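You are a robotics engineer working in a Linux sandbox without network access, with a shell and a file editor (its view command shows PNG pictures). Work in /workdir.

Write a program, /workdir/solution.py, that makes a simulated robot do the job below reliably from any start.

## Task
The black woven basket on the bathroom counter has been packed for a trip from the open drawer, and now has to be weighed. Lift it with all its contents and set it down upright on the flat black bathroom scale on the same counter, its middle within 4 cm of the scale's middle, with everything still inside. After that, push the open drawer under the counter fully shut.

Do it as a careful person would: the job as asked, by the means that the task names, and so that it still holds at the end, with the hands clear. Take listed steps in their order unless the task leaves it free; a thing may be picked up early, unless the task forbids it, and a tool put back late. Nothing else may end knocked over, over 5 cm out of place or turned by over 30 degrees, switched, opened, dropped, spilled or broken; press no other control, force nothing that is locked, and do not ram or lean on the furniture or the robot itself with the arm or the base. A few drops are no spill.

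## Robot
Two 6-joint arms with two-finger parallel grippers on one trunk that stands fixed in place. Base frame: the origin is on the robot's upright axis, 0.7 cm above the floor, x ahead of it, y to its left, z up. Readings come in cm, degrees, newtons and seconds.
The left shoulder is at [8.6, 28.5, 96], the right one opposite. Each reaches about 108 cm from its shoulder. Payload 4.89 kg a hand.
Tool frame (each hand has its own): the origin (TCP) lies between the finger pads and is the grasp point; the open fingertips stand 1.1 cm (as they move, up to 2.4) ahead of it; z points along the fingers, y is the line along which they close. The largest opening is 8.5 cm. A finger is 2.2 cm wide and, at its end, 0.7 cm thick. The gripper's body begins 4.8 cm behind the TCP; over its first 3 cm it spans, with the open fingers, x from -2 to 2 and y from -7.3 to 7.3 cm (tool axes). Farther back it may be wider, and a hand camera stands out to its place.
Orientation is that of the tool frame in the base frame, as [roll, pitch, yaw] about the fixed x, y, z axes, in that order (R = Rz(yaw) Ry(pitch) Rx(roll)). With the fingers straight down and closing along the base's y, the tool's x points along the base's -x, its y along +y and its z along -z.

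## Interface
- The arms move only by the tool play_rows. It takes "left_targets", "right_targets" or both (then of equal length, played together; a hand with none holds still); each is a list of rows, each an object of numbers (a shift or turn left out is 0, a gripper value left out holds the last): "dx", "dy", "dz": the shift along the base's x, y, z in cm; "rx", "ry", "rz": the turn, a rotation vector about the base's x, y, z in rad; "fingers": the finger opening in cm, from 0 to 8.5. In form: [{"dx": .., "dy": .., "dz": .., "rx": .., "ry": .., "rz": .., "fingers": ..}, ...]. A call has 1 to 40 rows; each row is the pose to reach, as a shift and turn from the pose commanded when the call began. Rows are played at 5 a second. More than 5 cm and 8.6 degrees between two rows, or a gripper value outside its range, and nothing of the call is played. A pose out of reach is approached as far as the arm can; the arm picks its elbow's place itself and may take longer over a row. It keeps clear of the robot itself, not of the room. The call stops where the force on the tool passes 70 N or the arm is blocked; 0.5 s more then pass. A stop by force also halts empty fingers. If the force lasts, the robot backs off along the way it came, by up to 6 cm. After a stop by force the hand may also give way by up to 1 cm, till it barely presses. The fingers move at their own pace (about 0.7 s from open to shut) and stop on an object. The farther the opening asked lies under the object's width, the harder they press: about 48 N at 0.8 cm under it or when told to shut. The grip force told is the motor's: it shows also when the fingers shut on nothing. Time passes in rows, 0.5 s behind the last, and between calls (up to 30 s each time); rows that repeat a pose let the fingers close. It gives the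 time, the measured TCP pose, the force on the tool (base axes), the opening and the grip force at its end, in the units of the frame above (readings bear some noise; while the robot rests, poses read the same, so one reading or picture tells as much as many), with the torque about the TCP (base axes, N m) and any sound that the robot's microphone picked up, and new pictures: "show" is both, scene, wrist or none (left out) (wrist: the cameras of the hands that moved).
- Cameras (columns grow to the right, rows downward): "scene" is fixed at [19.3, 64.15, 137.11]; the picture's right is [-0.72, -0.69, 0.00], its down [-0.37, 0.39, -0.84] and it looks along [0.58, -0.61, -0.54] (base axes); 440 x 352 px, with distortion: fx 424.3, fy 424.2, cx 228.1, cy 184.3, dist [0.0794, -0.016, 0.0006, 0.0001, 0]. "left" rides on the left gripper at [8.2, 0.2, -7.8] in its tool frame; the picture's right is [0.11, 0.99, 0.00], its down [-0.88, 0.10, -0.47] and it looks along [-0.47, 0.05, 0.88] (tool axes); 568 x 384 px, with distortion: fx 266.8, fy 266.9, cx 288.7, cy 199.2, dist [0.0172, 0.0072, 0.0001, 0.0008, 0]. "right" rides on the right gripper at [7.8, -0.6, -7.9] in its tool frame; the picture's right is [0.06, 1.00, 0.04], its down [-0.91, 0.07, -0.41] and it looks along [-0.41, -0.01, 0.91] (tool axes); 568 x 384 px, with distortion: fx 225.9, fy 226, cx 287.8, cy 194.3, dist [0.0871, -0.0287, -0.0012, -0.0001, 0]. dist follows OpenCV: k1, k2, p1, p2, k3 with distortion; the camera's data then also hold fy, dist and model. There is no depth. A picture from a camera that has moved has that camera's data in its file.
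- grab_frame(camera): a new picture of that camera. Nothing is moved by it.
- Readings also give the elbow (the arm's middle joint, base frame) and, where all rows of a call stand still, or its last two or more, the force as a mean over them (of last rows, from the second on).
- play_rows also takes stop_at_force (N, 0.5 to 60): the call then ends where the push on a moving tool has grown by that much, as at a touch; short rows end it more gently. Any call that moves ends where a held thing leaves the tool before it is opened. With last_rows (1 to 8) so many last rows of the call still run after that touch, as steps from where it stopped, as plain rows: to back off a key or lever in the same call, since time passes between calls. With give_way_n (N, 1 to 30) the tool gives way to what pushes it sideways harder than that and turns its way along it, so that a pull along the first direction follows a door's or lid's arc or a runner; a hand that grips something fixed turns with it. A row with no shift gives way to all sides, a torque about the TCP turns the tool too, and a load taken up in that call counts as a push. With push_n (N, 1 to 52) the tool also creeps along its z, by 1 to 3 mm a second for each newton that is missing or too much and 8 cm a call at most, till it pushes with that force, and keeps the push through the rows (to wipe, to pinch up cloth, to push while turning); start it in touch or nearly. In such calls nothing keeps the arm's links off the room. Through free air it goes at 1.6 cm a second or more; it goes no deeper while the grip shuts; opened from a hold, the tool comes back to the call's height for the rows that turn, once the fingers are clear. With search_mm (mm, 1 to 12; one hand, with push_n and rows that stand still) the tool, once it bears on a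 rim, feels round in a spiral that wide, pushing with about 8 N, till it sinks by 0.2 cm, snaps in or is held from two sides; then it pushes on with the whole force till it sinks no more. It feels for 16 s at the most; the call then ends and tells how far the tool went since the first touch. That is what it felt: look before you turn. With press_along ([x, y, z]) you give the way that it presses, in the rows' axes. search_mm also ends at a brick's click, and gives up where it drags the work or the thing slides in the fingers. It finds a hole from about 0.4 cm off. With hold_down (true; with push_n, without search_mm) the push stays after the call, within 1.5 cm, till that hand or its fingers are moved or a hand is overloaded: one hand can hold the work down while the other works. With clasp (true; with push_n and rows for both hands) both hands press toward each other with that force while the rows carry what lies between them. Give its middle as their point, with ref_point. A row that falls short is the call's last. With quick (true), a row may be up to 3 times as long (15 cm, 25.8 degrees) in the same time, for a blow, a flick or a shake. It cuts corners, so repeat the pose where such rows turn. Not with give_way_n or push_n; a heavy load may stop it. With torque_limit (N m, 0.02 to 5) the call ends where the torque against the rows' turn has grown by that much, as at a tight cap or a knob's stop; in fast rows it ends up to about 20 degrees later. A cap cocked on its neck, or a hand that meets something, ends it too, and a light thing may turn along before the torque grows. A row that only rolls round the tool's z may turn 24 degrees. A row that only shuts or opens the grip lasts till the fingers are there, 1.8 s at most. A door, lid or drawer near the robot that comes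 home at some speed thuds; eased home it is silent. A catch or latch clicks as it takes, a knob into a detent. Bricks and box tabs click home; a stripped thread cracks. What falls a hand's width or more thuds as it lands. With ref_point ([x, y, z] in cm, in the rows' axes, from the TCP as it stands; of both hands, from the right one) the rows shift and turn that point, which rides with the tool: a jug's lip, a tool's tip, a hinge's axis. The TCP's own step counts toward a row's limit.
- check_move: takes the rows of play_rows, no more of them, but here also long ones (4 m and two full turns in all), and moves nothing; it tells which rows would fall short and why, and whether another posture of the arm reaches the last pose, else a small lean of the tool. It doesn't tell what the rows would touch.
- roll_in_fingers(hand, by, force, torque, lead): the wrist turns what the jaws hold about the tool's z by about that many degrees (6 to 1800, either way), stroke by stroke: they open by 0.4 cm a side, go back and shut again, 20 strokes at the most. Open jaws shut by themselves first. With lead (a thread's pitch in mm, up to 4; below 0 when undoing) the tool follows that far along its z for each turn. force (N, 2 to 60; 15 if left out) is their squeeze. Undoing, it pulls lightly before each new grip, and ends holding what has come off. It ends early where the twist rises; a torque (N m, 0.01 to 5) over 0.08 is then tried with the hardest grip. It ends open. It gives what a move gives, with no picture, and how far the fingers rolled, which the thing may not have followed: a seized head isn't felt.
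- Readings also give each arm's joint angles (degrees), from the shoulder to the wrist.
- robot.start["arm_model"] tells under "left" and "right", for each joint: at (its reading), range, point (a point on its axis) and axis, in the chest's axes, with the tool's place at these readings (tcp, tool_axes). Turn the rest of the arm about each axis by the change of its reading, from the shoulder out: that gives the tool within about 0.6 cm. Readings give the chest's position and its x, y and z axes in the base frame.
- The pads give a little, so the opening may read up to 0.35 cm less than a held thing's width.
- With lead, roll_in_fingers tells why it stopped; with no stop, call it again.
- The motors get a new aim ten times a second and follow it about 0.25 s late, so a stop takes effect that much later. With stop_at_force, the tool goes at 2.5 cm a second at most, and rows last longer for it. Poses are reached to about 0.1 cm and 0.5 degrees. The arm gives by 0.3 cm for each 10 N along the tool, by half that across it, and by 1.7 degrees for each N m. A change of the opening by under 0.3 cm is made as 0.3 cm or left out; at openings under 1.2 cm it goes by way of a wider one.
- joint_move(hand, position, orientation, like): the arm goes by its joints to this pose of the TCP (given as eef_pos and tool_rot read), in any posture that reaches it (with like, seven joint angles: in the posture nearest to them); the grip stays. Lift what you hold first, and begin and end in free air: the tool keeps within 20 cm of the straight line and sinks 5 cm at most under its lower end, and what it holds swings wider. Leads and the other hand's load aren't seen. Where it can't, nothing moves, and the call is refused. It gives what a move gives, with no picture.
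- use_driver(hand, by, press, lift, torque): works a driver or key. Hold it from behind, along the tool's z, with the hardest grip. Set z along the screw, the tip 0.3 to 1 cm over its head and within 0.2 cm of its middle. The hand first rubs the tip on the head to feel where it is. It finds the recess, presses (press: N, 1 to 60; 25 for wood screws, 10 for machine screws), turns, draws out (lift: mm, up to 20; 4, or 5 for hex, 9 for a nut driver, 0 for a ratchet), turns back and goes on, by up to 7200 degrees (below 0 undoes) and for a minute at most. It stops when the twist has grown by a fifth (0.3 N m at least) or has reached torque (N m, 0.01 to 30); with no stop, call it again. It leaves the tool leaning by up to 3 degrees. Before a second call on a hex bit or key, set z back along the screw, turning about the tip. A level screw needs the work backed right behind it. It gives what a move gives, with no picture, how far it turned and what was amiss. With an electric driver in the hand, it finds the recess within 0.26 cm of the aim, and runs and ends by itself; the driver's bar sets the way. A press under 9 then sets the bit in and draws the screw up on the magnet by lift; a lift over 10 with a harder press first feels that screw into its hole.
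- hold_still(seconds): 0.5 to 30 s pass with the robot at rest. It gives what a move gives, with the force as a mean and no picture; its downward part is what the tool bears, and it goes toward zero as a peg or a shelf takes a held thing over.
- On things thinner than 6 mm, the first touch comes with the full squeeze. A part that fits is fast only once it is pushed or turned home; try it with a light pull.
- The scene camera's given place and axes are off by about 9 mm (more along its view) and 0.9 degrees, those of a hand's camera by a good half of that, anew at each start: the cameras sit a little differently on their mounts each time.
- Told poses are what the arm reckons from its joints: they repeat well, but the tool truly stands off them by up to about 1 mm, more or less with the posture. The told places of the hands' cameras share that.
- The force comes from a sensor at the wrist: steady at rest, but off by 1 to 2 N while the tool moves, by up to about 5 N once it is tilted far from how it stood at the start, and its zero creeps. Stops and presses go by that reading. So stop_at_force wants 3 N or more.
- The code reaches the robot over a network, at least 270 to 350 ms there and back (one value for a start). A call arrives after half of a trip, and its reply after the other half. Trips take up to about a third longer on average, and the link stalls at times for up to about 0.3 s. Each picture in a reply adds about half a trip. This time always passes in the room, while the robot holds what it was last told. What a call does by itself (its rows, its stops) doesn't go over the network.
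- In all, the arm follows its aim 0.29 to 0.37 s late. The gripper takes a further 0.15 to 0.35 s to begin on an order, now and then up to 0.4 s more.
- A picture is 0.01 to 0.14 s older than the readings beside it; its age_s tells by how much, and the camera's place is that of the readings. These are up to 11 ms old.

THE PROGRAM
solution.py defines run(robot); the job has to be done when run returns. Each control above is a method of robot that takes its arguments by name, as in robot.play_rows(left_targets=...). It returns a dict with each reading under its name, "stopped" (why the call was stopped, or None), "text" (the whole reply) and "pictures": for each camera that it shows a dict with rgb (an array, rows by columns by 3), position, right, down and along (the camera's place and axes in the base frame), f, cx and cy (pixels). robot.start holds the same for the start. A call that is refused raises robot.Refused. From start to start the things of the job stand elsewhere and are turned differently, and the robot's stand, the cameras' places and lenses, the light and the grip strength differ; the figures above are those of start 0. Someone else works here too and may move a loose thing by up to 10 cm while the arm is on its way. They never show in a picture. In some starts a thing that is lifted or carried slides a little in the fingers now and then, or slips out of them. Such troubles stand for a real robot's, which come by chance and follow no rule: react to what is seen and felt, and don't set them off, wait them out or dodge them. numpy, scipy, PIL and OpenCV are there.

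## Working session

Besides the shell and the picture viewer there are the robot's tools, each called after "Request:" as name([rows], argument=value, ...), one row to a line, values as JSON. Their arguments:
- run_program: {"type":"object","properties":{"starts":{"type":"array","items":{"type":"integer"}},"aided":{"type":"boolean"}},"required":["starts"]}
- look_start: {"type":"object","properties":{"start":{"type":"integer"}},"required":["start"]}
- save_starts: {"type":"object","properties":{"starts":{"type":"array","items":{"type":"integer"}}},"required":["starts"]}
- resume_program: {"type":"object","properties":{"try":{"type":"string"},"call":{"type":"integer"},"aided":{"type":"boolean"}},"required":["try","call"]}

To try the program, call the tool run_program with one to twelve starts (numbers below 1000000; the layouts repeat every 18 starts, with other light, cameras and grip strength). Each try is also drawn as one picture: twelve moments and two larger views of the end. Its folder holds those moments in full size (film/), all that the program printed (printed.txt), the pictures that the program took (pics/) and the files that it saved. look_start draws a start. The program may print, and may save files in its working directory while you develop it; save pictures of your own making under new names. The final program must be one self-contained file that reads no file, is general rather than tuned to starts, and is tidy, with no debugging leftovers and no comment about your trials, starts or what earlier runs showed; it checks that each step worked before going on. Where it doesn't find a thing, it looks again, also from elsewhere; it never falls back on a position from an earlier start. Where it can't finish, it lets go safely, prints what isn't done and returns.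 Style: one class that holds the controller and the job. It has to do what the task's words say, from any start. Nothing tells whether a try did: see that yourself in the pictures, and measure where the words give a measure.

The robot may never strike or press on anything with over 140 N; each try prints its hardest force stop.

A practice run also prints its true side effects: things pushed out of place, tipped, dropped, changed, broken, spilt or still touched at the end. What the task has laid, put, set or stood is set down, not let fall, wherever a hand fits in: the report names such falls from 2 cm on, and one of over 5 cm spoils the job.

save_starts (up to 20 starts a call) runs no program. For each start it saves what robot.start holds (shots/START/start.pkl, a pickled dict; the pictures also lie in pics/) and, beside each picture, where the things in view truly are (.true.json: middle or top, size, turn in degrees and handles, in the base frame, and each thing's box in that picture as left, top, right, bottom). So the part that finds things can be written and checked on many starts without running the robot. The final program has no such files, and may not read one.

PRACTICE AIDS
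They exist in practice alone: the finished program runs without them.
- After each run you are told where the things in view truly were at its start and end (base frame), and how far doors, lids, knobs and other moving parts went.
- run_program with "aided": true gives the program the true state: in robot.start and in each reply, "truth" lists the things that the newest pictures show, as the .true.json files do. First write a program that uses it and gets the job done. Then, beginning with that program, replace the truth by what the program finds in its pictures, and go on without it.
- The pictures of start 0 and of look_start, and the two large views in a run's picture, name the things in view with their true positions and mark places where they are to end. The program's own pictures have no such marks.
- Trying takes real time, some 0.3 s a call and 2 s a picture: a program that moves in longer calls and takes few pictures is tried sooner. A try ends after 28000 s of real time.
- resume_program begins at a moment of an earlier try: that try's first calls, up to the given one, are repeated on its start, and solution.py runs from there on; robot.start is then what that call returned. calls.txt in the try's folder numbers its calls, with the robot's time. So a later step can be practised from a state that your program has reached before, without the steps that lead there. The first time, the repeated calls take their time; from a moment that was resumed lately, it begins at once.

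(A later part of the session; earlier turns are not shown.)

Request:
run_program(starts=[1802,3603,5404,7205,9006,10807,12611,14412,16217,18015,19809,21601])

```text
start 1802: the program ran to its end; ended at 169 s after 70 calls; force stops 0; side effects: none; picture: runs/037_start1802/film.png
truly, at the start (base frame, cm): black woven basket middle [76.0, -17.3, 91.4], turned -176.0 degrees; bathroom scale pan top [82.3, 21.5, 86.9], turned -88.0 degrees; top far right counter drawer middle [76.0, 19.0, 63.7], slid to 10.28 (shut 0.0, open 39.1); bathroom scale middle [80.5, 21.4, 85.7], turned -88.0 degrees; blotting papers box middle [75.5, -12.2, 91.7], turned -90.0 degrees; vapor rub box middle [75.3, -24.2, 94.7], turned -168.0 degrees; hairbrush middle [78.8, -12.1, 94.8], turned 88.0 degrees; heat patches box middle [75.7, -13.2, 87.6], turned -86.0 degrees
truly, at the end (base frame, cm): black woven basket middle [81.1, 21.7, 93.9], turned -178.0 degrees; top far right counter drawer middle [86.3, 19.4, 63.7], slid to -0.0 (shut 0.0, open 39.1); room spray can middle [72.4, -41.4, 96.7], turned -93.0 degrees; bathroom scale middle [80.5, 21.4, 85.7], turned -88.0 degrees; tanning mousse can middle [73.5, -57.5, 94.8], turned -118.0 degrees; cotton balls box middle [81.3, 14.6, 91.0], turned -180.0 degrees; heat patches box middle [81.4, 25.4, 90.0], turned -90.0 degrees; body mist can middle [81.9, -41.1, 95.7], turned -108.0 degrees; vapor rub box middle [80.0, 14.6, 97.2], turned -172.0 degrees; blotting papers box middle [81.4, 26.3, 94.1], turned -95.0 degrees; left arm of the red reading glasses middle [78.3, -50.6, 86.8], turned to 0.0 degrees (shut 0.0, open 80.0)
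truly, parts that move: top far right counter drawer slides from 0 (shut) to 391 (open) mm: 102.8 at the start, 0 to 102.8 on the way, -0 at the end; left arm of the red reading glasses turns from 0 (shut) to 80 (open) degrees: 0 at the start, 0 to 0 on the way, 0 at the end; soap dispenser pump slides from 0 (shut) to 13 (open) mm: -0 at the start, -0 to -0 on the way, -0 at the end; right arm of the red reading glasses turns from 0 (shut) to 80 (open) degrees: 0 at the start, 0 to 0 on the way, 0 at the end; pin tin lid turns from 0 (shut) to 110 (open) degrees: -0 at the start, -0 to -0 on the way, -0 at the end; pin tin lid turns from 0 (shut) to 110 (open) degrees: -0 at the start, -0 to -0 on the way, -0 at the end; pin tin lid turns from 0 (shut) to 110 (open) degrees: -0 at the start, -0 to -0 on the way, -0 at the end; pin tin lid turns from 0 (shut) to 110 (open) degrees: -0 at the start, -0 to -0 on the way, -0 at the end
The basket stands on the scale and the drawer is shut.

start 3603: the program ran to its end; ended at 128 s after 49 calls; force stops 0; side effects: none; picture: runs/037_start3603/film.png
truly, at the start (base frame, cm): black woven basket middle [73.2, -16.0, 82.9], turned -177.0 degrees; bathroom scale pan top [78.8, 20.7, 78.7], turned -88.0 degrees; top far right counter drawer middle [72.7, 16.9, 57.5], slid to 9.43 (shut 0.0, open 35.8); vapor rub box middle [72.4, -22.2, 85.9], turned -169.0 degrees; bathroom scale middle [77.1, 20.6, 77.6], turned -88.0 degrees; blotting papers box middle [72.7, -11.3, 83.1], turned -91.0 degrees; hairbrush middle [75.8, -11.2, 86.0], turned 87.0 degrees; cotton balls box middle [73.5, -22.2, 80.3], turned -177.0 degrees; heat patches box middle [73.0, -12.2, 79.3], turned -87.0 degrees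; room spray can middle [70.1, -38.6, 87.7], turned -92.0 degrees; body mist can middle [78.9, -38.2, 86.8], turned -107.0 degrees; jewelry dish middle [91.0, 59.9, 77.1], turned -180.0 degrees; soaking bowl middle [72.6, 73.5, 79.6], turned -177.0 degrees; gold bangle middle [91.0, 61.8, 77.1], turned -180.0 degrees; ultrasonic cleaner start button middle [101.5, 50.3, 81.4], slid to -0.0 (shut 0.0, open 0.3)
truly, at the end (base frame, cm): black woven basket middle [78.3, 20.3, 85.1], turned -178.0 degrees; top far right counter drawer middle [82.1, 17.3, 57.5], slid to -0.0 (shut 0.0, open 35.8); bathroom scale middle [77.1, 20.6, 77.6], turned -88.0 degrees; cotton balls box middle [78.6, 14.1, 82.5], turned -178.0 degrees; heat patches box middle [78.3, 24.1, 81.6], turned -88.0 degrees; vapor rub box middle [77.4, 14.1, 88.2], turned -170.0 degrees; blotting papers box middle [78.1, 25.1, 85.3], turned -92.0 degrees; room spray can middle [70.1, -38.6, 87.7], turned -92.0 degrees; hairbrush middle [81.1, 25.1, 88.3], turned 86.0 degrees; tanning mousse can middle [71.2, -53.3, 86.0], turned -117.0 degrees; body mist can middle [78.9, -38.2, 86.8], turned -107.0 degrees
truly, parts that move: top far right counter drawer slides from 0 (shut) to 358 (open) mm: 94.3 at the start, -0 to 94.3 on the way, -0 at the end; ultrasonic cleaner start button slides from 0 (shut) to 3 (open) mm: -0 at the start, -0 to -0 on the way, -0 at the end; soap dispenser pump slides from 0 (shut) to 12 (open) mm: -0 at the start, -0 to -0 on the way, -0 at the end; left arm of the red reading glasses turns from 0 (shut) to 80 (open) degrees: 0 at the start, 0 to 0 on the way, 0 at the end; right arm of the red reading glasses turns from 0 (shut) to 80 (open) degrees: 0 at the start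, 0 to 0 on the way, 0 at the end; pin tin lid turns from 0 (shut) to 110 (open) degrees: -0 at the start, -0 to -0 on the way, -0 at the end; pin tin lid turns from 0 (shut) to 110 (open) degrees: -0 at the start, -0 to -0 on the way, -0 at the end; pin tin lid turns from 0 (shut) to 110 (open) degrees: -0 at the start, -0 to -0 on the way, -0 at the end
The basket stands on the scale and the drawer is shut.

start 5404: the program ran to its end; ended at 130 s after 50 calls; force stops 0; side effects: none; picture: runs/037_start5404/film.png
truly, at the start (base frame, cm): black woven basket middle [73.9, -8.2, 92.1], turned -173.0 degrees; bathroom scale pan top [81.3, 28.3, 87.6], turned -82.0 degrees; top far right counter drawer middle [72.5, 27.9, 64.3], slid to 10.32 (shut 0.0, open 39.2); blotting papers box middle [73.0, -3.1, 92.3], turned -87.0 degrees; hairbrush middle [76.3, -2.8, 95.5], turned 91.0 degrees; vapor rub box middle [73.5, -15.1, 95.4], turned -165.0 degrees; heat patches box middle [73.4, -4.1, 88.2], turned -83.0 degrees; cotton balls box middle [74.7, -15.0, 89.2], turned -173.0 degrees; room spray can middle [72.2, -32.9, 97.4], turned -90.0 degrees
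truly, at the end (base frame, cm): black woven basket middle [80.3, 27.9, 94.5], turned -173.0 degrees; top far right counter drawer middle [82.7, 28.8, 64.3], slid to -0.0 (shut 0.0, open 39.2); room spray can middle [72.2, -32.9, 97.4], turned -90.0 degrees; tanning mousse can middle [74.1, -48.9, 95.5], turned -115.0 degrees; bathroom scale middle [79.4, 28.0, 86.3], turned -82.0 degrees; heat patches box middle [79.8, 32.0, 90.7], turned -83.0 degrees; body mist can middle [81.7, -32.1, 96.4], turned -105.0 degrees; cotton balls box middle [81.1, 21.2, 91.7], turned -173.0 degrees; blotting papers box middle [79.5, 33.0, 94.8], turned -87.0 degrees; vapor rub box middle [79.8, 21.0, 97.9], turned -165.0 degrees; left arm of the red reading glasses middle [78.6, -41.8, 87.5], turned to 0.0 degrees (shut 0.0, open 80.0)
truly, parts that move: top far right counter drawer slides from 0 (shut) to 392 (open) mm: 103.2 at the start, -0 to 103.2 on the way, -0 at the end; soap dispenser pump slides from 0 (shut) to 13 (open) mm: -0 at the start, -0 to -0 on the way, -0 at the end; left arm of the red reading glasses turns from 0 (shut) to 80 (open) degrees: 0 at the start, 0 to 0 on the way, 0 at the end; right arm of the red reading glasses turns from 0 (shut) to 80 (open) degrees: 0 at the start, 0 to 0 on the way, 0 at the end; pin tin lid turns from 0 (shut) to 110 (open) degrees: -0 at the start, -0 to -0 on the way, -0 at the end; pin tin lid turns from 0 (shut) to 110 (open) degrees: -0 at the start, -0 to -0 on the way, -0 at the end; pin tin lid turns from 0 (shut) to 110 (open) degrees: -0 at the start, -0 to -0 on the way, -0 at the end; pin tin lid turns from 0 (shut) to 110 (open) degrees: -0 at the start, -0 to -0 on the way, -0 at the end
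The basket stands on the scale and the drawer is shut.

start 7205: the program ran to its end; ended at 134 s after 53 calls; force stops 0; side effects: none; picture: runs/037_start7205/film.png
truly, at the start (base frame, cm): black woven basket middle [77.9, -24.9, 92.4], turned 177.0 degrees; bathroom scale pan top [91.5, 9.3, 87.9], turned -104.0 degrees; top far right counter drawer middle [82.7, 12.5, 64.6], slid to 10.35 (shut 0.0, open 39.3); blotting papers box middle [77.9, -19.8, 92.7], turned -97.0 degrees; vapor rub box middle [76.3, -31.7, 95.8], turned -175.0 degrees; hairbrush middle [81.2, -20.0, 95.9], turned 81.0 degrees; heat patches box middle [78.1, -20.8, 88.6], turned -93.0 degrees; cotton balls box middle [77.6, -31.8, 89.6], turned 177.0 degrees; room spray can middle [71.7, -47.5, 97.8], turned -100.0 degrees; body mist can middle [81.3, -48.4, 96.7], turned -115.0 degrees
truly, at the end (base frame, cm): black woven basket middle [90.6, 9.2, 94.9], turned 166.0 degrees; top far right counter drawer middle [93.0, 11.6, 64.6], slid to 0.0 (shut 0.0, open 39.3); room spray can middle [71.7, -47.5, 97.8], turned -100.0 degrees; body mist can middle [81.3, -48.4, 96.7], turned -115.0 degrees; bathroom scale middle [89.7, 9.8, 86.7], turned -104.0 degrees; tanning mousse can middle [70.8, -63.7, 95.9], turned -125.0 degrees; cotton balls box middle [88.7, 1.4, 92.1], turned 160.0 degrees; heat patches box middle [92.1, 11.6, 91.0], turned -109.0 degrees; nail brush middle [91.9, 12.4, 60.8], turned -97.0 degrees; pin tin lid middle [92.5, 22.3, 60.8], turned to -0.0 degrees (shut 0.0, open 110.0); left arm of the red reading glasses middle [76.5, -57.5, 87.8], turned to 0.0 degrees (shut 0.0, open 80.0)
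truly, parts that move: top far right counter drawer slides from 0 (shut) to 393 (open) mm: 103.5 at the start, -0 to 103.5 on the way, 0 at the end; left arm of the red reading glasses turns from 0 (shut) to 80 (open) degrees: 0 at the start, 0 to 0 on the way, 0 at the end; soap dispenser pump slides from 0 (shut) to 13 (open) mm: -0 at the start, -0 to -0 on the way, -0 at the end; right arm of the red reading glasses turns from 0 (shut) to 80 (open) degrees: 0 at the start, 0 to 0 on the way, 0 at the end; pin tin lid turns from 0 (shut) to 110 (open) degrees: -0 at the start, -0 to -0 on the way, -0 at the end; pin tin lid turns from 0 (shut) to 110 (open) degrees: -0 at the start, -0 to -0 on the way, -0 at the end; pin tin lid turns from 0 (shut) to 110 (open) degrees: -0 at the start, -0 to -0 on the way, -0 at the end; pin tin lid turns from 0 (shut) to 110 (open) degrees: -0 at the start, -0 to -0 on the way, -0 at the end
The basket stands on the scale and the drawer is shut.

start 9006: the program ran to its end; ended at 137 s after 54 calls; force stops 0; side effects: none; picture: runs/037_start9006/film.png
truly, at the start (base frame, cm): black woven basket middle [74.2, -17.8, 81.3], turned -180.0 degrees; bathroom scale pan top [84.7, 33.8, 77.3], turned -83.0 degrees; top far right counter drawer middle [75.4, 14.7, 56.4], slid to 9.25 (shut 0.0, open 35.2); vapor rub box middle [73.2, -23.9, 84.3], turned -172.0 degrees; hairbrush middle [77.0, -13.2, 84.4], turned 84.0 degrees; blotting papers box middle [74.0, -13.2, 81.5], turned -94.0 degrees; cotton balls box middle [74.3, -23.9, 78.7], turned -180.0 degrees; heat patches box middle [74.2, -14.1, 77.8], turned -90.0 degrees; room spray can middle [71.9, -39.7, 86.1], turned -93.0 degrees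; body mist can middle [80.5, -39.5, 85.1], turned -108.0 degrees; scent refill can middle [93.3, -35.7, 85.6], turned -103.0 degrees; basin stopper middle [88.7, -4.5, 76.2], turned -121.0 degrees; bathroom scale middle [83.0, 33.6, 76.2], turned -83.0 degrees; left arm of the red reading glasses middle [77.2, -48.0, 77.1], turned to 0.0 degrees (shut 0.0, open 80.0); tanning mousse can middle [72.8, -54.2, 84.4], turned -118.0 degrees; soap dispenser pump middle [105.1, -11.5, 89.7], slid to -0.0 (shut 0.0, open 1.2)
truly, at the end (base frame, cm): black woven basket middle [83.9, 33.8, 83.5], turned -174.0 degrees; top far right counter drawer middle [84.6, 15.0, 56.4], slid to -0.0 (shut 0.0, open 35.2); nail brush middle [83.6, 15.6, 53.0], turned -90.0 degrees; pin tin lid middle [83.0, 24.4, 53.0], turned to -0.0 degrees (shut 0.0, open 110.0); pumice stone middle [84.1, 4.8, 53.0], turned -78.0 degrees; bathroom scale middle [83.0, 33.6, 76.2], turned -83.0 degrees; cotton balls box middle [84.6, 27.7, 81.0], turned -174.0 degrees; room spray can middle [71.9, -39.7, 86.1], turned -93.0 degrees; vapor rub box middle [83.4, 27.6, 86.5], turned -166.0 degrees; heat patches box middle [83.5, 37.5, 80.0], turned -84.0 degrees
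truly, parts that move: top far right counter drawer slides from 0 (shut) to 352 (open) mm: 92.5 at the start, -0 to 92.5 on the way, -0 at the end; left arm of the red reading glasses turns from 0 (shut) to 80 (open) degrees: 0 at the start, 0 to 0 on the way, 0 at the end; soap dispenser pump slides from 0 (shut) to 12 (open) mm: -0 at the start, -0 to -0 on the way, -0 at the end; right arm of the red reading glasses turns from 0 (shut) to 80 (open) degrees: 0 at the start, 0 to 0 on the way, 0 at the end; ultrasonic cleaner start button slides from 0 (shut) to 3 (open) mm: -0 at the start, -0 to -0 on the way, -0 at the end; pin tin lid turns from 0 (shut) to 110 (open) degrees: -0 at the start, -0 to -0 on the way, -0 at the end; pin tin lid turns from 0 (shut) to 110 (open) degrees: -0 at the start, -0 to -0 on the way, -0 at the end; pin tin lid turns from 0 (shut) to 110 (open) degrees: -0 at the start, -0 to -0 on the way, -0 at the end
The basket stands on the scale and the drawer is shut.

start 10807: the program ran to its end; ended at 133 s after 49 calls; force stops 0; side effects: none; picture: runs/037_start10807/film.png
truly, at the start (base frame, cm): black woven basket middle [82.7, -9.6, 90.2], turned -177.0 degrees; bathroom scale pan top [95.0, 29.9, 85.7], turned -97.0 degrees; top far right counter drawer middle [80.9, 26.1, 62.6], slid to 10.26 (shut 0.0, open 39.0); vapor rub box middle [81.8, -16.4, 93.5], turned -169.0 degrees; room spray can middle [80.4, -34.3, 95.5], turned -90.0 degrees; blotting papers box middle [82.3, -4.5, 90.5], turned -91.0 degrees; cotton balls box middle [83.0, -16.4, 87.4], turned -177.0 degrees; hairbrush middle [85.6, -4.4, 93.6], turned 87.0 degrees; heat patches box middle [82.5, -5.5, 86.4], turned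 -87.0 degrees; bathroom scale middle [93.2, 30.1, 84.5], turned -97.0 degrees; body mist can middle [89.9, -33.5, 94.5], turned -105.0 degrees; tanning mousse can middle [82.3, -50.3, 93.6], turned -115.0 degrees
truly, at the end (base frame, cm): black woven basket middle [94.8, 29.9, 92.7], turned 172.0 degrees; top far right counter drawer middle [91.1, 27.0, 62.6], slid to -0.0 (shut 0.0, open 39.0); room spray can middle [80.4, -34.3, 95.5], turned -90.0 degrees; tanning mousse can middle [82.3, -50.3, 93.6], turned -115.0 degrees; nail brush middle [89.9, 27.7, 58.9], turned -87.0 degrees; pumice stone middle [90.8, 15.7, 58.9], turned -68.0 degrees; pin tin lid middle [88.7, 37.4, 58.8], turned to -0.0 degrees (shut 0.0, open 110.0); bathroom scale middle [93.2, 30.1, 84.5], turned -97.0 degrees
truly, parts that move: top far right counter drawer slides from 0 (shut) to 390 (open) mm: 102.6 at the start, -0 to 102.6 on the way, -0 at the end; left arm of the red reading glasses turns from 0 (shut) to 80 (open) degrees: 0 at the start, 0 to 0 on the way, 0 at the end; right arm of the red reading glasses turns from 0 (shut) to 80 (open) degrees: 0 at the start, 0 to 0 on the way, 0 at the end; soap dispenser pump slides from 0 (shut) to 13 (open) mm: -0 at the start, -0 to -0 on the way, -0 at the end; pin tin lid turns from 0 (shut) to 110 (open) degrees: -0 at the start, -0 to -0 on the way, -0 at the end; pin tin lid turns from 0 (shut) to 110 (open) degrees: -0 at the start, -0 to -0 on the way, -0 at the end; pin tin lid turns from 0 (shut) to 110 (open) degrees: -0 at the start, -0 to -0 on the way, -0 at the end; pin tin lid turns from 0 (shut) to 110 (open) degrees: -0 at the start, -0 to -0 on the way, -0 at the end
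The basket stands on the scale and the drawer is shut.

start 12611: the program ran to its end; ended at 141 s after 55 calls; force stops 0; side effects: none; picture: runs/037_start12611/film.png
truly, at the start (base frame, cm): black woven basket middle [68.5, -27.0, 81.3], turned 176.0 degrees; bathroom scale pan top [79.6, 14.2, 77.3], turned -93.0 degrees; top far right counter drawer middle [71.2, 6.2, 56.5], slid to 9.21 (shut 0.0, open 35.0); vapor rub box middle [66.9, -33.0, 84.3], turned -176.0 degrees; room spray can middle [63.3, -47.4, 86.0], turned -98.0 degrees; hairbrush middle [71.5, -22.6, 84.4], turned 80.0 degrees; blotting papers box middle [68.6, -22.4, 81.5], turned -98.0 degrees; body mist can middle [71.9, -47.9, 85.1], turned -113.0 degrees; cotton balls box middle [68.0, -33.0, 78.7], turned 176.0 degrees; heat patches box middle [68.7, -23.3, 77.8], turned -94.0 degrees; bathroom scale middle [77.9, 14.3, 76.2], turned -93.0 degrees; scent refill can middle [84.8, -45.2, 85.6], turned -108.0 degrees; tanning mousse can middle [63.0, -61.8, 84.4], turned -123.0 degrees; left arm of the red reading glasses middle [67.9, -56.1, 77.2], turned to 0.0 degrees (shut 0.0, open 80.0); soap dispenser pump middle [98.6, -13.8, 89.6], slid to -0.0 (shut 0.0, open 1.2)
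truly, at the end (base frame, cm): black woven basket middle [79.1, 13.7, 83.5], turned 174.0 degrees; top far right counter drawer middle [80.4, 5.8, 56.5], slid to -0.0 (shut 0.0, open 35.0); bathroom scale middle [77.9, 14.3, 76.2], turned -93.0 degrees; cotton balls box middle [78.5, 7.6, 80.9], turned 174.0 degrees; vapor rub box middle [77.4, 7.8, 86.5], turned -178.0 degrees; room spray can middle [63.3, -47.4, 86.0], turned -98.0 degrees; heat patches box middle [79.5, 17.3, 80.0], turned -96.0 degrees; blotting papers box middle [79.5, 18.2, 83.7], turned -100.0 degrees; body mist can middle [71.9, -47.9, 85.1], turned -113.0 degrees
truly, parts that move: top far right counter drawer slides from 0 (shut) to 350 (open) mm: 92.1 at the start, -0 to 92.1 on the way, -0 at the end; left arm of the red reading glasses turns from 0 (shut) to 80 (open) degrees: 0 at the start, 0 to 0 on the way, 0 at the end; soap dispenser pump slides from 0 (shut) to 12 (open) mm: -0 at the start, -0 to -0 on the way, -0 at the end; right arm of the red reading glasses turns from 0 (shut) to 80 (open) degrees: 0 at the start, 0 to 0 on the way, 0 at the end; pin tin lid turns from 0 (shut) to 110 (open) degrees: -0 at the start, -0 to -0 on the way, -0 at the end; pin tin lid turns from 0 (shut) to 110 (open) degrees: -0 at the start, -0 to -0 on the way, -0 at the end; pin tin lid turns from 0 (shut) to 110 (open) degrees: -0 at the start, -0 to -0 on the way, -0 at the end; pin tin lid turns from 0 (shut) to 110 (open) degrees: -0 at the start, -0 to -0 on the way, -0 at the end
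The basket stands on the scale and the drawer is shut.

start 14412: the program ran to its end; ended at 130 s after 49 calls; force stops 0; side effects: none; picture: runs/037_start14412/film.png
truly, at the start (base frame, cm): black woven basket middle [77.0, -13.9, 86.2], turned -178.0 degrees; bathroom scale pan top [87.2, 20.2, 81.9], turned -89.0 degrees; top far right counter drawer middle [78.6, 19.9, 59.9], slid to 9.75 (shut 0.0, open 37.0); vapor rub box middle [76.1, -20.4, 89.3], turned -170.0 degrees; blotting papers box middle [76.6, -9.1, 86.4], turned -92.0 degrees; hairbrush middle [79.7, -9.0, 89.4], turned 86.0 degrees; heat patches box middle [76.8, -10.0, 82.5], turned -88.0 degrees; cotton balls box middle [77.2, -20.3, 83.5], turned -178.0 degrees; room spray can middle [74.3, -37.3, 91.2], turned -94.0 degrees; body mist can middle [83.4, -37.2, 90.2], turned -109.0 degrees; basin stopper middle [95.9, -1.6, 80.8], turned 173.0 degrees
truly, at the end (base frame, cm): black woven basket middle [86.8, 20.1, 88.5], turned -179.0 degrees; top far right counter drawer middle [88.4, 20.1, 59.9], slid to -0.0 (shut 0.0, open 37.0); bathroom scale middle [85.5, 20.1, 80.7], turned -89.0 degrees; room spray can middle [74.3, -37.3, 91.2], turned -94.0 degrees; heat patches box middle [86.8, 24.0, 84.8], turned -89.0 degrees; cotton balls box middle [86.9, 13.7, 85.8], turned -179.0 degrees; blotting papers box middle [86.5, 25.0, 88.7], turned -93.0 degrees; vapor rub box middle [85.6, 13.6, 91.7], turned -171.0 degrees; tanning mousse can middle [75.1, -52.5, 89.4], turned -119.0 degrees; body mist can middle [83.4, -37.2, 90.2], turned -109.0 degrees
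truly, parts that move: top far right counter drawer slides from 0 (shut) to 370 (open) mm: 97.5 at the start, -0 to 97.5 on the way, -0 at the end; left arm of the red reading glasses turns from 0 (shut) to 80 (open) degrees: 0 at the start, 0 to 0 on the way, 0 at the end; right arm of the red reading glasses turns from 0 (shut) to 80 (open) degrees: 0 at the start, 0 to 0 on the way, 0 at the end; soap dispenser pump slides from 0 (shut) to 13 (open) mm: -0 at the start, -0 to -0 on the way, -0 at the end; pin tin lid turns from 0 (shut) to 110 (open) degrees: -0 at the start, -0 to -0 on the way, -0 at the end; pin tin lid turns from 0 (shut) to 110 (open) degrees: -0 at the start, -0 to -0 on the way, -0 at the end; pin tin lid turns from 0 (shut) to 110 (open) degrees: -0 at the start, -0 to -0 on the way, -0 at the end; pin tin lid turns from 0 (shut) to 110 (open) degrees: -0 at the start, -0 to -0 on the way, -0 at the end
The basket stands on the scale and the drawer is shut.

start 16217: the program ran to its end; ended at 140 s after 54 calls; force stops 0; side effects: none; picture: runs/037_start16217/film.png
truly, at the start (base frame, cm): black woven basket middle [70.7, -29.9, 92.1], turned 180.0 degrees; bathroom scale pan top [86.5, 20.9, 87.6], turned -90.0 degrees; top far right counter drawer middle [75.2, 8.0, 64.1], slid to 10.39 (shut 0.0, open 39.5); blotting papers box middle [70.5, -24.7, 92.4], turned -94.0 degrees; hairbrush middle [73.8, -24.8, 95.6], turned 84.0 degrees; bathroom scale middle [84.6, 20.9, 86.4], turned -90.0 degrees; vapor rub box middle [69.4, -36.7, 95.5], turned -172.0 degrees; heat patches box middle [70.7, -25.7, 88.2], turned -90.0 degrees
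truly, at the end (base frame, cm): black woven basket middle [85.3, 20.7, 94.6], turned 179.0 degrees; top far right counter drawer middle [85.5, 7.1, 64.1], slid to 0.0 (shut 0.0, open 39.5); room spray can middle [64.4, -52.3, 97.5], turned -100.0 degrees; body mist can middle [74.0, -53.2, 96.4], turned -115.0 degrees; tanning mousse can middle [63.6, -68.6, 95.6], turned -125.0 degrees; bathroom scale middle [84.6, 20.9, 86.4], turned -90.0 degrees; left arm of the red reading glasses middle [69.2, -62.3, 87.5], turned to 0.0 degrees (shut 0.0, open 80.0); nail brush middle [84.4, 8.0, 60.4], turned -97.0 degrees; cotton balls box middle [85.2, 13.9, 91.8], turned 179.0 degrees; pin tin lid middle [84.9, 17.9, 60.4], turned to -0.0 degrees (shut 0.0, open 110.0); pumice stone middle [83.3, -4.4, 60.4], turned -115.0 degrees; scent refill can middle [88.7, -50.5, 97.0], turned -110.0 degrees
truly, parts that move: top far right counter drawer slides from 0 (shut) to 395 (open) mm: 103.9 at the start, -0 to 104.1 on the way, 0 at the end; soap dispenser pump slides from 0 (shut) to 14 (open) mm: -0 at the start, -0 to -0 on the way, -0 at the end; left arm of the red reading glasses turns from 0 (shut) to 80 (open) degrees: 0 at the start, 0 to 0 on the way, 0 at the end; right arm of the red reading glasses turns from 0 (shut) to 80 (open) degrees: 0 at the start, 0 to 0 on the way, 0 at the end; pin tin lid turns from 0 (shut) to 110 (open) degrees: -0 at the start, -0 to -0 on the way, -0 at the end; pin tin lid turns from 0 (shut) to 110 (open) degrees: -0 at the start, -0 to -0 on the way, -0 at the end; pin tin lid turns from 0 (shut) to 110 (open) degrees: -0 at the start, -0 to -0 on the way, -0 at the end; pin tin lid turns from 0 (shut) to 110 (open) degrees: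 -0 at the start, -0 to -0 on the way, -0 at the end
The basket stands on the scale and the drawer is shut.

start 18015: the program ran to its end; ended at 134 s after 54 calls; force stops 0; side effects: none; picture: runs/037_start18015/film.png
truly, at the start (base frame, cm): black woven basket middle [79.6, -14.9, 92.8], turned -174.0 degrees; bathroom scale pan top [81.3, 27.6, 88.3], turned -64.0 degrees; top far right counter drawer middle [77.6, 23.0, 64.6], slid to 10.47 (shut 0.0, open 39.8); room spray can middle [78.8, -38.6, 98.2], turned -89.0 degrees; tanning mousse can middle [81.1, -54.9, 96.3], turned -114.0 degrees
truly, at the end (base frame, cm): black woven basket middle [80.3, 27.0, 95.3], turned -155.0 degrees; top far right counter drawer middle [88.0, 24.2, 64.6], slid to -0.0 (shut 0.0, open 39.8); bathroom scale middle [79.6, 26.8, 87.0], turned -64.0 degrees; heat patches box middle [78.5, 30.7, 91.4], turned -65.0 degrees; room spray can middle [78.8, -38.6, 98.2], turned -89.0 degrees; blotting papers box middle [77.9, 31.6, 95.6], turned -69.0 degrees; cotton balls box middle [83.3, 20.7, 92.4], turned -155.0 degrees; tanning mousse can middle [81.1, -54.9, 96.3], turned -114.0 degrees; vapor rub box middle [82.2, 20.1, 98.7], turned -147.0 degrees; hairbrush middle [81.0, 32.9, 98.8], turned 109.0 degrees; nail brush middle [86.8, 24.8, 60.8], turned -86.0 degrees; body mist can middle [88.5, -37.6, 97.2], turned -104.0 degrees; pin tin lid middle [85.3, 34.7, 60.8], turned to -0.0 degrees (shut 0.0, open 110.0)
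truly, parts that move: top far right counter drawer slides from 0 (shut) to 398 (open) mm: 104.7 at the start, -0 to 104.7 on the way, -0 at the end; left arm of the red reading glasses turns from 0 (shut) to 80 (open) degrees: 0 at the start, 0 to 0 on the way, 0 at the end; soap dispenser pump slides from 0 (shut) to 14 (open) mm: -0 at the start, -0 to -0 on the way, -0 at the end; right arm of the red reading glasses turns from 0 (shut) to 80 (open) degrees: 0 at the start, 0 to 0 on the way, 0 at the end; pin tin lid turns from 0 (shut) to 110 (open) degrees: -0 at the start, -0 to -0 on the way, -0 at the end; pin tin lid turns from 0 (shut) to 110 (open) degrees: -0 at the start, -0 to -0 on the way, -0 at the end; pin tin lid turns from 0 (shut) to 110 (open) degrees: -0 at the start, -0 to -0 on the way, -0 at the end; pin tin lid turns from 0 (shut) to 110 (open) degrees: -0 at the start, -0 to -0 on the way, -0 at the end
The basket stands on the scale and the drawer is shut.

start 19809: the program ran to its end; ended at 139 s after 50 calls; force stops 0; side effects: none; picture: runs/037_start19809/film.png
truly, at the start (base frame, cm): black woven basket middle [74.4, -29.6, 92.4], turned 178.0 degrees; bathroom scale pan top [90.0, 14.2, 87.8], turned -115.0 degrees; top far right counter drawer middle [79.7, 7.7, 64.2], slid to 10.47 (shut 0.0, open 39.8); blotting papers box middle [74.4, -24.3, 92.7], turned -96.0 degrees; hairbrush middle [77.8, -24.6, 95.9], turned 82.0 degrees; vapor rub box middle [72.9, -36.4, 95.8], turned -174.0 degrees; heat patches box middle [74.6, -25.4, 88.5], turned -92.0 degrees; cotton balls box middle [74.1, -36.5, 89.5], turned 178.0 degrees; room spray can middle [68.1, -52.8, 97.8], turned -100.0 degrees
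truly, at the end (base frame, cm): black woven basket middle [88.8, 14.5, 94.9], turned 154.0 degrees; top far right counter drawer middle [90.1, 6.7, 64.2], slid to 0.0 (shut 0.0, open 39.8); room spray can middle [68.1, -52.8, 97.8], turned -100.0 degrees; body mist can middle [77.8, -53.9, 96.7], turned -115.0 degrees; tanning mousse can middle [67.0, -69.2, 95.9], turned -125.0 degrees; cotton balls box middle [85.8, 8.2, 92.0], turned 155.0 degrees; bathroom scale middle [88.3, 15.0, 86.6], turned -115.0 degrees; vapor rub box middle [84.7, 8.8, 98.3], turned 163.0 degrees; nail brush middle [89.0, 7.6, 60.4], turned -98.0 degrees; left arm of the red reading glasses middle [72.8, -63.0, 87.7], turned to 0.0 degrees (shut 0.0, open 80.0); pin tin lid middle [89.7, 17.6, 60.4], turned to -0.0 degrees (shut 0.0, open 110.0)
truly, parts that move: top far right counter drawer slides from 0 (shut) to 398 (open) mm: 104.7 at the start, 0 to 104.8 on the way, 0 at the end; soap dispenser pump slides from 0 (shut) to 14 (open) mm: -0 at the start, -0 to -0 on the way, -0 at the end; left arm of the red reading glasses turns from 0 (shut) to 80 (open) degrees: 0 at the start, 0 to 0 on the way, 0 at the end; right arm of the red reading glasses turns from 0 (shut) to 80 (open) degrees: 0 at the start, 0 to 0 on the way, 0 at the end; pin tin lid turns from 0 (shut) to 110 (open) degrees: -0 at the start, -0 to -0 on the way, -0 at the end; pin tin lid turns from 0 (shut) to 110 (open) degrees: -0 at the start, -0 to -0 on the way, -0 at the end; pin tin lid turns from 0 (shut) to 110 (open) degrees: -0 at the start, -0 to -0 on the way, -0 at the end; pin tin lid turns from 0 (shut) to 110 (open) degrees: -0 at the start, -0 to -0 on the way, -0 at the end
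The basket stands on the scale and the drawer is shut.

start 21601: the program ran to its end; ended at 136 s after 53 calls; force stops 0; side effects: none; picture: runs/037_start21601/film.png
truly, at the start (base frame, cm): black woven basket middle [76.4, -28.1, 83.5], turned 169.0 degrees; bathroom scale pan top [89.2, 23.4, 79.4], turned -103.0 degrees; top far right counter drawer middle [79.0, 4.8, 58.4], slid to 9.3 (shut 0.0, open 35.3); vapor rub box middle [74.2, -33.9, 86.5], turned 177.0 degrees; blotting papers box middle [77.1, -23.5, 83.7], turned -105.0 degrees; hairbrush middle [80.0, -24.1, 86.6], turned 73.0 degrees; room spray can middle [71.0, -49.4, 88.3], turned -98.0 degrees; cotton balls box middle [75.3, -34.1, 80.9], turned 169.0 degrees; heat patches box middle [77.1, -24.4, 80.0], turned -101.0 degrees; body mist can middle [79.7, -49.9, 87.3], turned -113.0 degrees; bathroom scale middle [87.5, 23.8, 78.3], turned -103.0 degrees
truly, at the end (base frame, cm): black woven basket middle [88.0, 23.5, 85.7], turned 166.0 degrees; top far right counter drawer middle [88.3, 4.3, 58.4], slid to 0.0 (shut 0.0, open 35.3); cotton balls box middle [86.5, 17.6, 83.1], turned 166.0 degrees; nail brush middle [87.3, 5.1, 55.1], turned -95.0 degrees; room spray can middle [71.0, -49.4, 88.3], turned -98.0 degrees; pumice stone middle [86.0, -5.0, 55.1], turned -95.0 degrees; vapor rub box middle [85.4, 17.8, 88.7], turned 174.0 degrees; pin tin lid middle [87.5, 13.9, 55.0], turned to -0.0 degrees (shut 0.0, open 110.0); bathroom scale middle [87.5, 23.8, 78.3], turned -103.0 degrees; body mist can middle [79.7, -49.9, 87.3], turned -113.0 degrees
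truly, parts that move: top far right counter drawer slides from 0 (shut) to 353 (open) mm: 93 at the start, 0 to 93 on the way, 0 at the end; soap dispenser pump slides from 0 (shut) to 12 (open) mm: -0 at the start, -0 to -0 on the way, -0 at the end; left arm of the red reading glasses turns from 0 (shut) to 80 (open) degrees: 0 at the start, 0 to 0 on the way, 0 at the end; right arm of the red reading glasses turns from 0 (shut) to 80 (open) degrees: 0 at the start, 0 to 0 on the way, 0 at the end; ultrasonic cleaner start button slides from 0 (shut) to 3 (open) mm: -0 at the start, -0 to -0 on the way, -0 at the end; pin tin lid turns from 0 (shut) to 110 (open) degrees: -0 at the start, -0 to -0 on the way, -0 at the end; pin tin lid turns from 0 (shut) to 110 (open) degrees: -0 at the start, -0 to -0 on the way, -0 at the end; middle far right counter drawer slides from 0 (shut) to 353 (open) mm: 0 at the start, 0 to 0 on the way, 0 at the end
The basket stands on the scale and the drawer is shut.
```

View /workdir/runs/037_start1802/film.png

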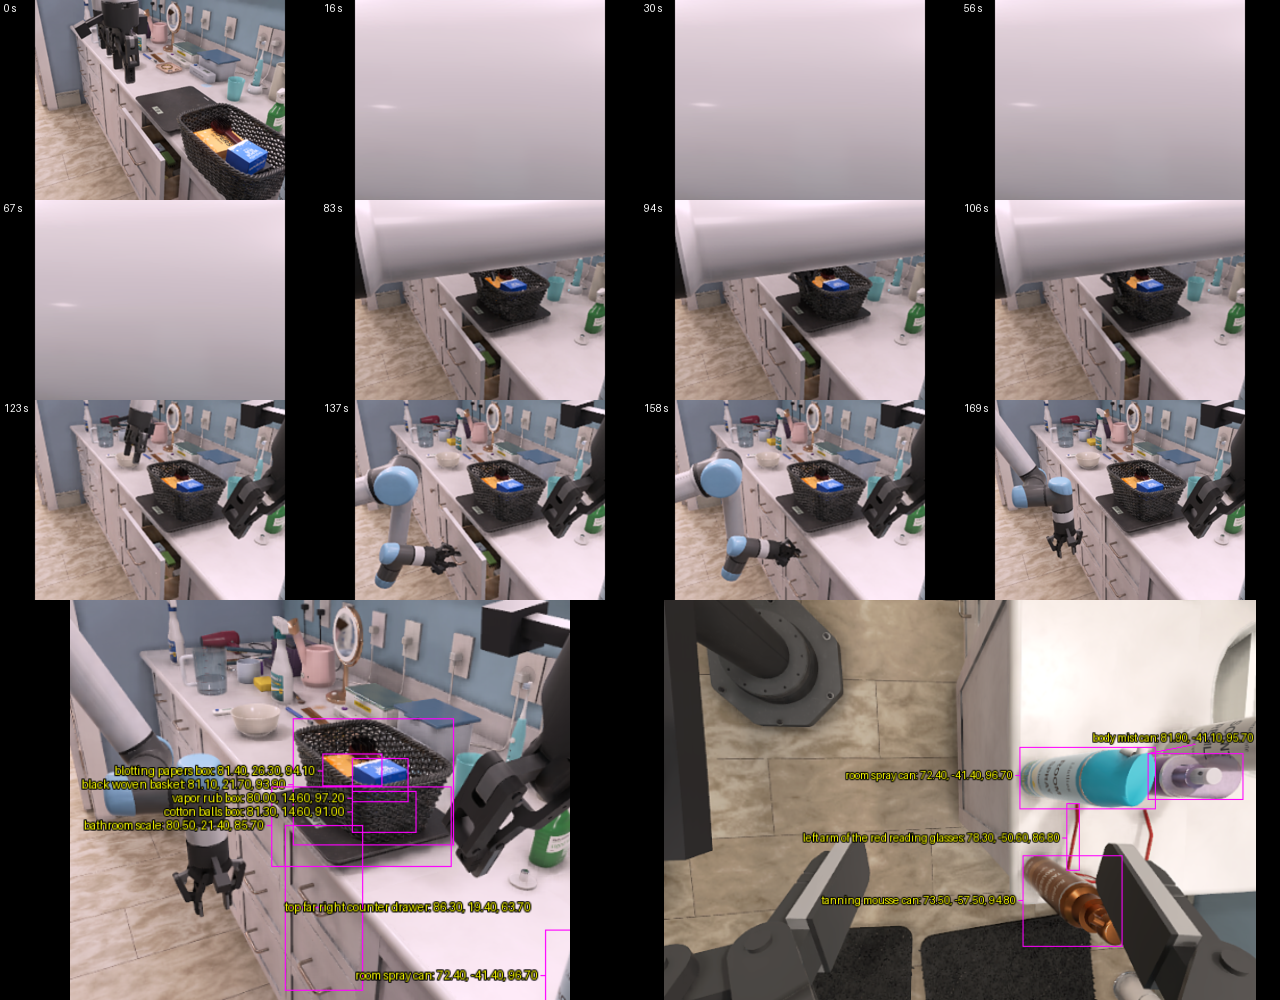

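View /workdir/runs/037_start7205/film.png

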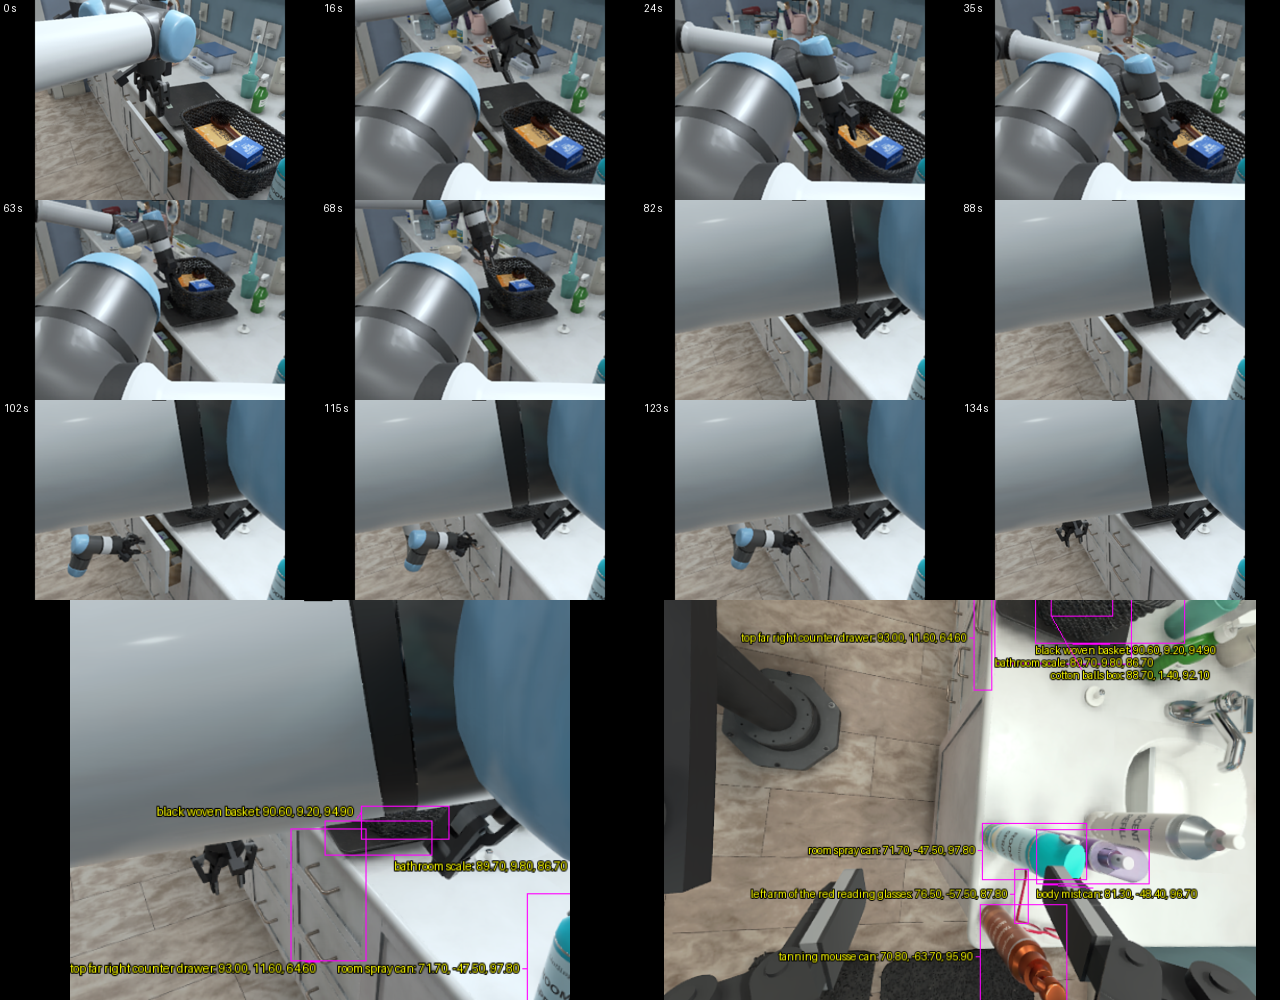

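```bash
cd /workdir; cmp solution.py runs/037_start1802/solution.py && cmp solution.py dev/main.py && echo same; for s in 1802 7205 3603; do echo $s $(sed -n 16,48p runs/037_start$s/calls.txt | awk '{printf "%s%s ", $2, substr($4,1,1)}'); done
```

```text
same
1802 27.9p 29.9p 34.2p 36.3p 38.9p 56.1p 57.5p 59.2p 61.8p 67.4p 70.5p 70.8g 71.3g 73.9p 74.3g 74.8g 75.6c 77.9p 78.2g 82.5p 82.9g 86.1p 87.8p 92.0p 93.9p 96.4p 99.8p 102.1p 103.8p 106.4p 112.0p 114.0p 114.3g
7205 27.9p 29.9p 35.0p 37.0p 39.5p 56.3p 58.3p 60.1p 62.8p 68.4p 72.3p 72.7g 73.2g 76.1p 76.5g 77.0g 81.9p 82.3g 84.5p 84.9g 87.7p 88.1g 90.3p 90.7g 94.5p 94.9c 97.9p 101.7p 103.9p 106.1p 108.2p 110.4p 115.2p
3603 27.7p 29.8p 34.7p 36.7p 39.6p 55.7p 58.0p 59.8p 62.8p 68.4p 71.4p 71.8g 72.4g 75.2p 75.6g 76.1g 80.2p 80.5g 82.8p 83.1g 87.2p 87.5c 90.6p 94.4p 96.9p 99.1p 101.3p 103.6p 108.1p 116.5p 118.8p 121.3p 124.5p
```

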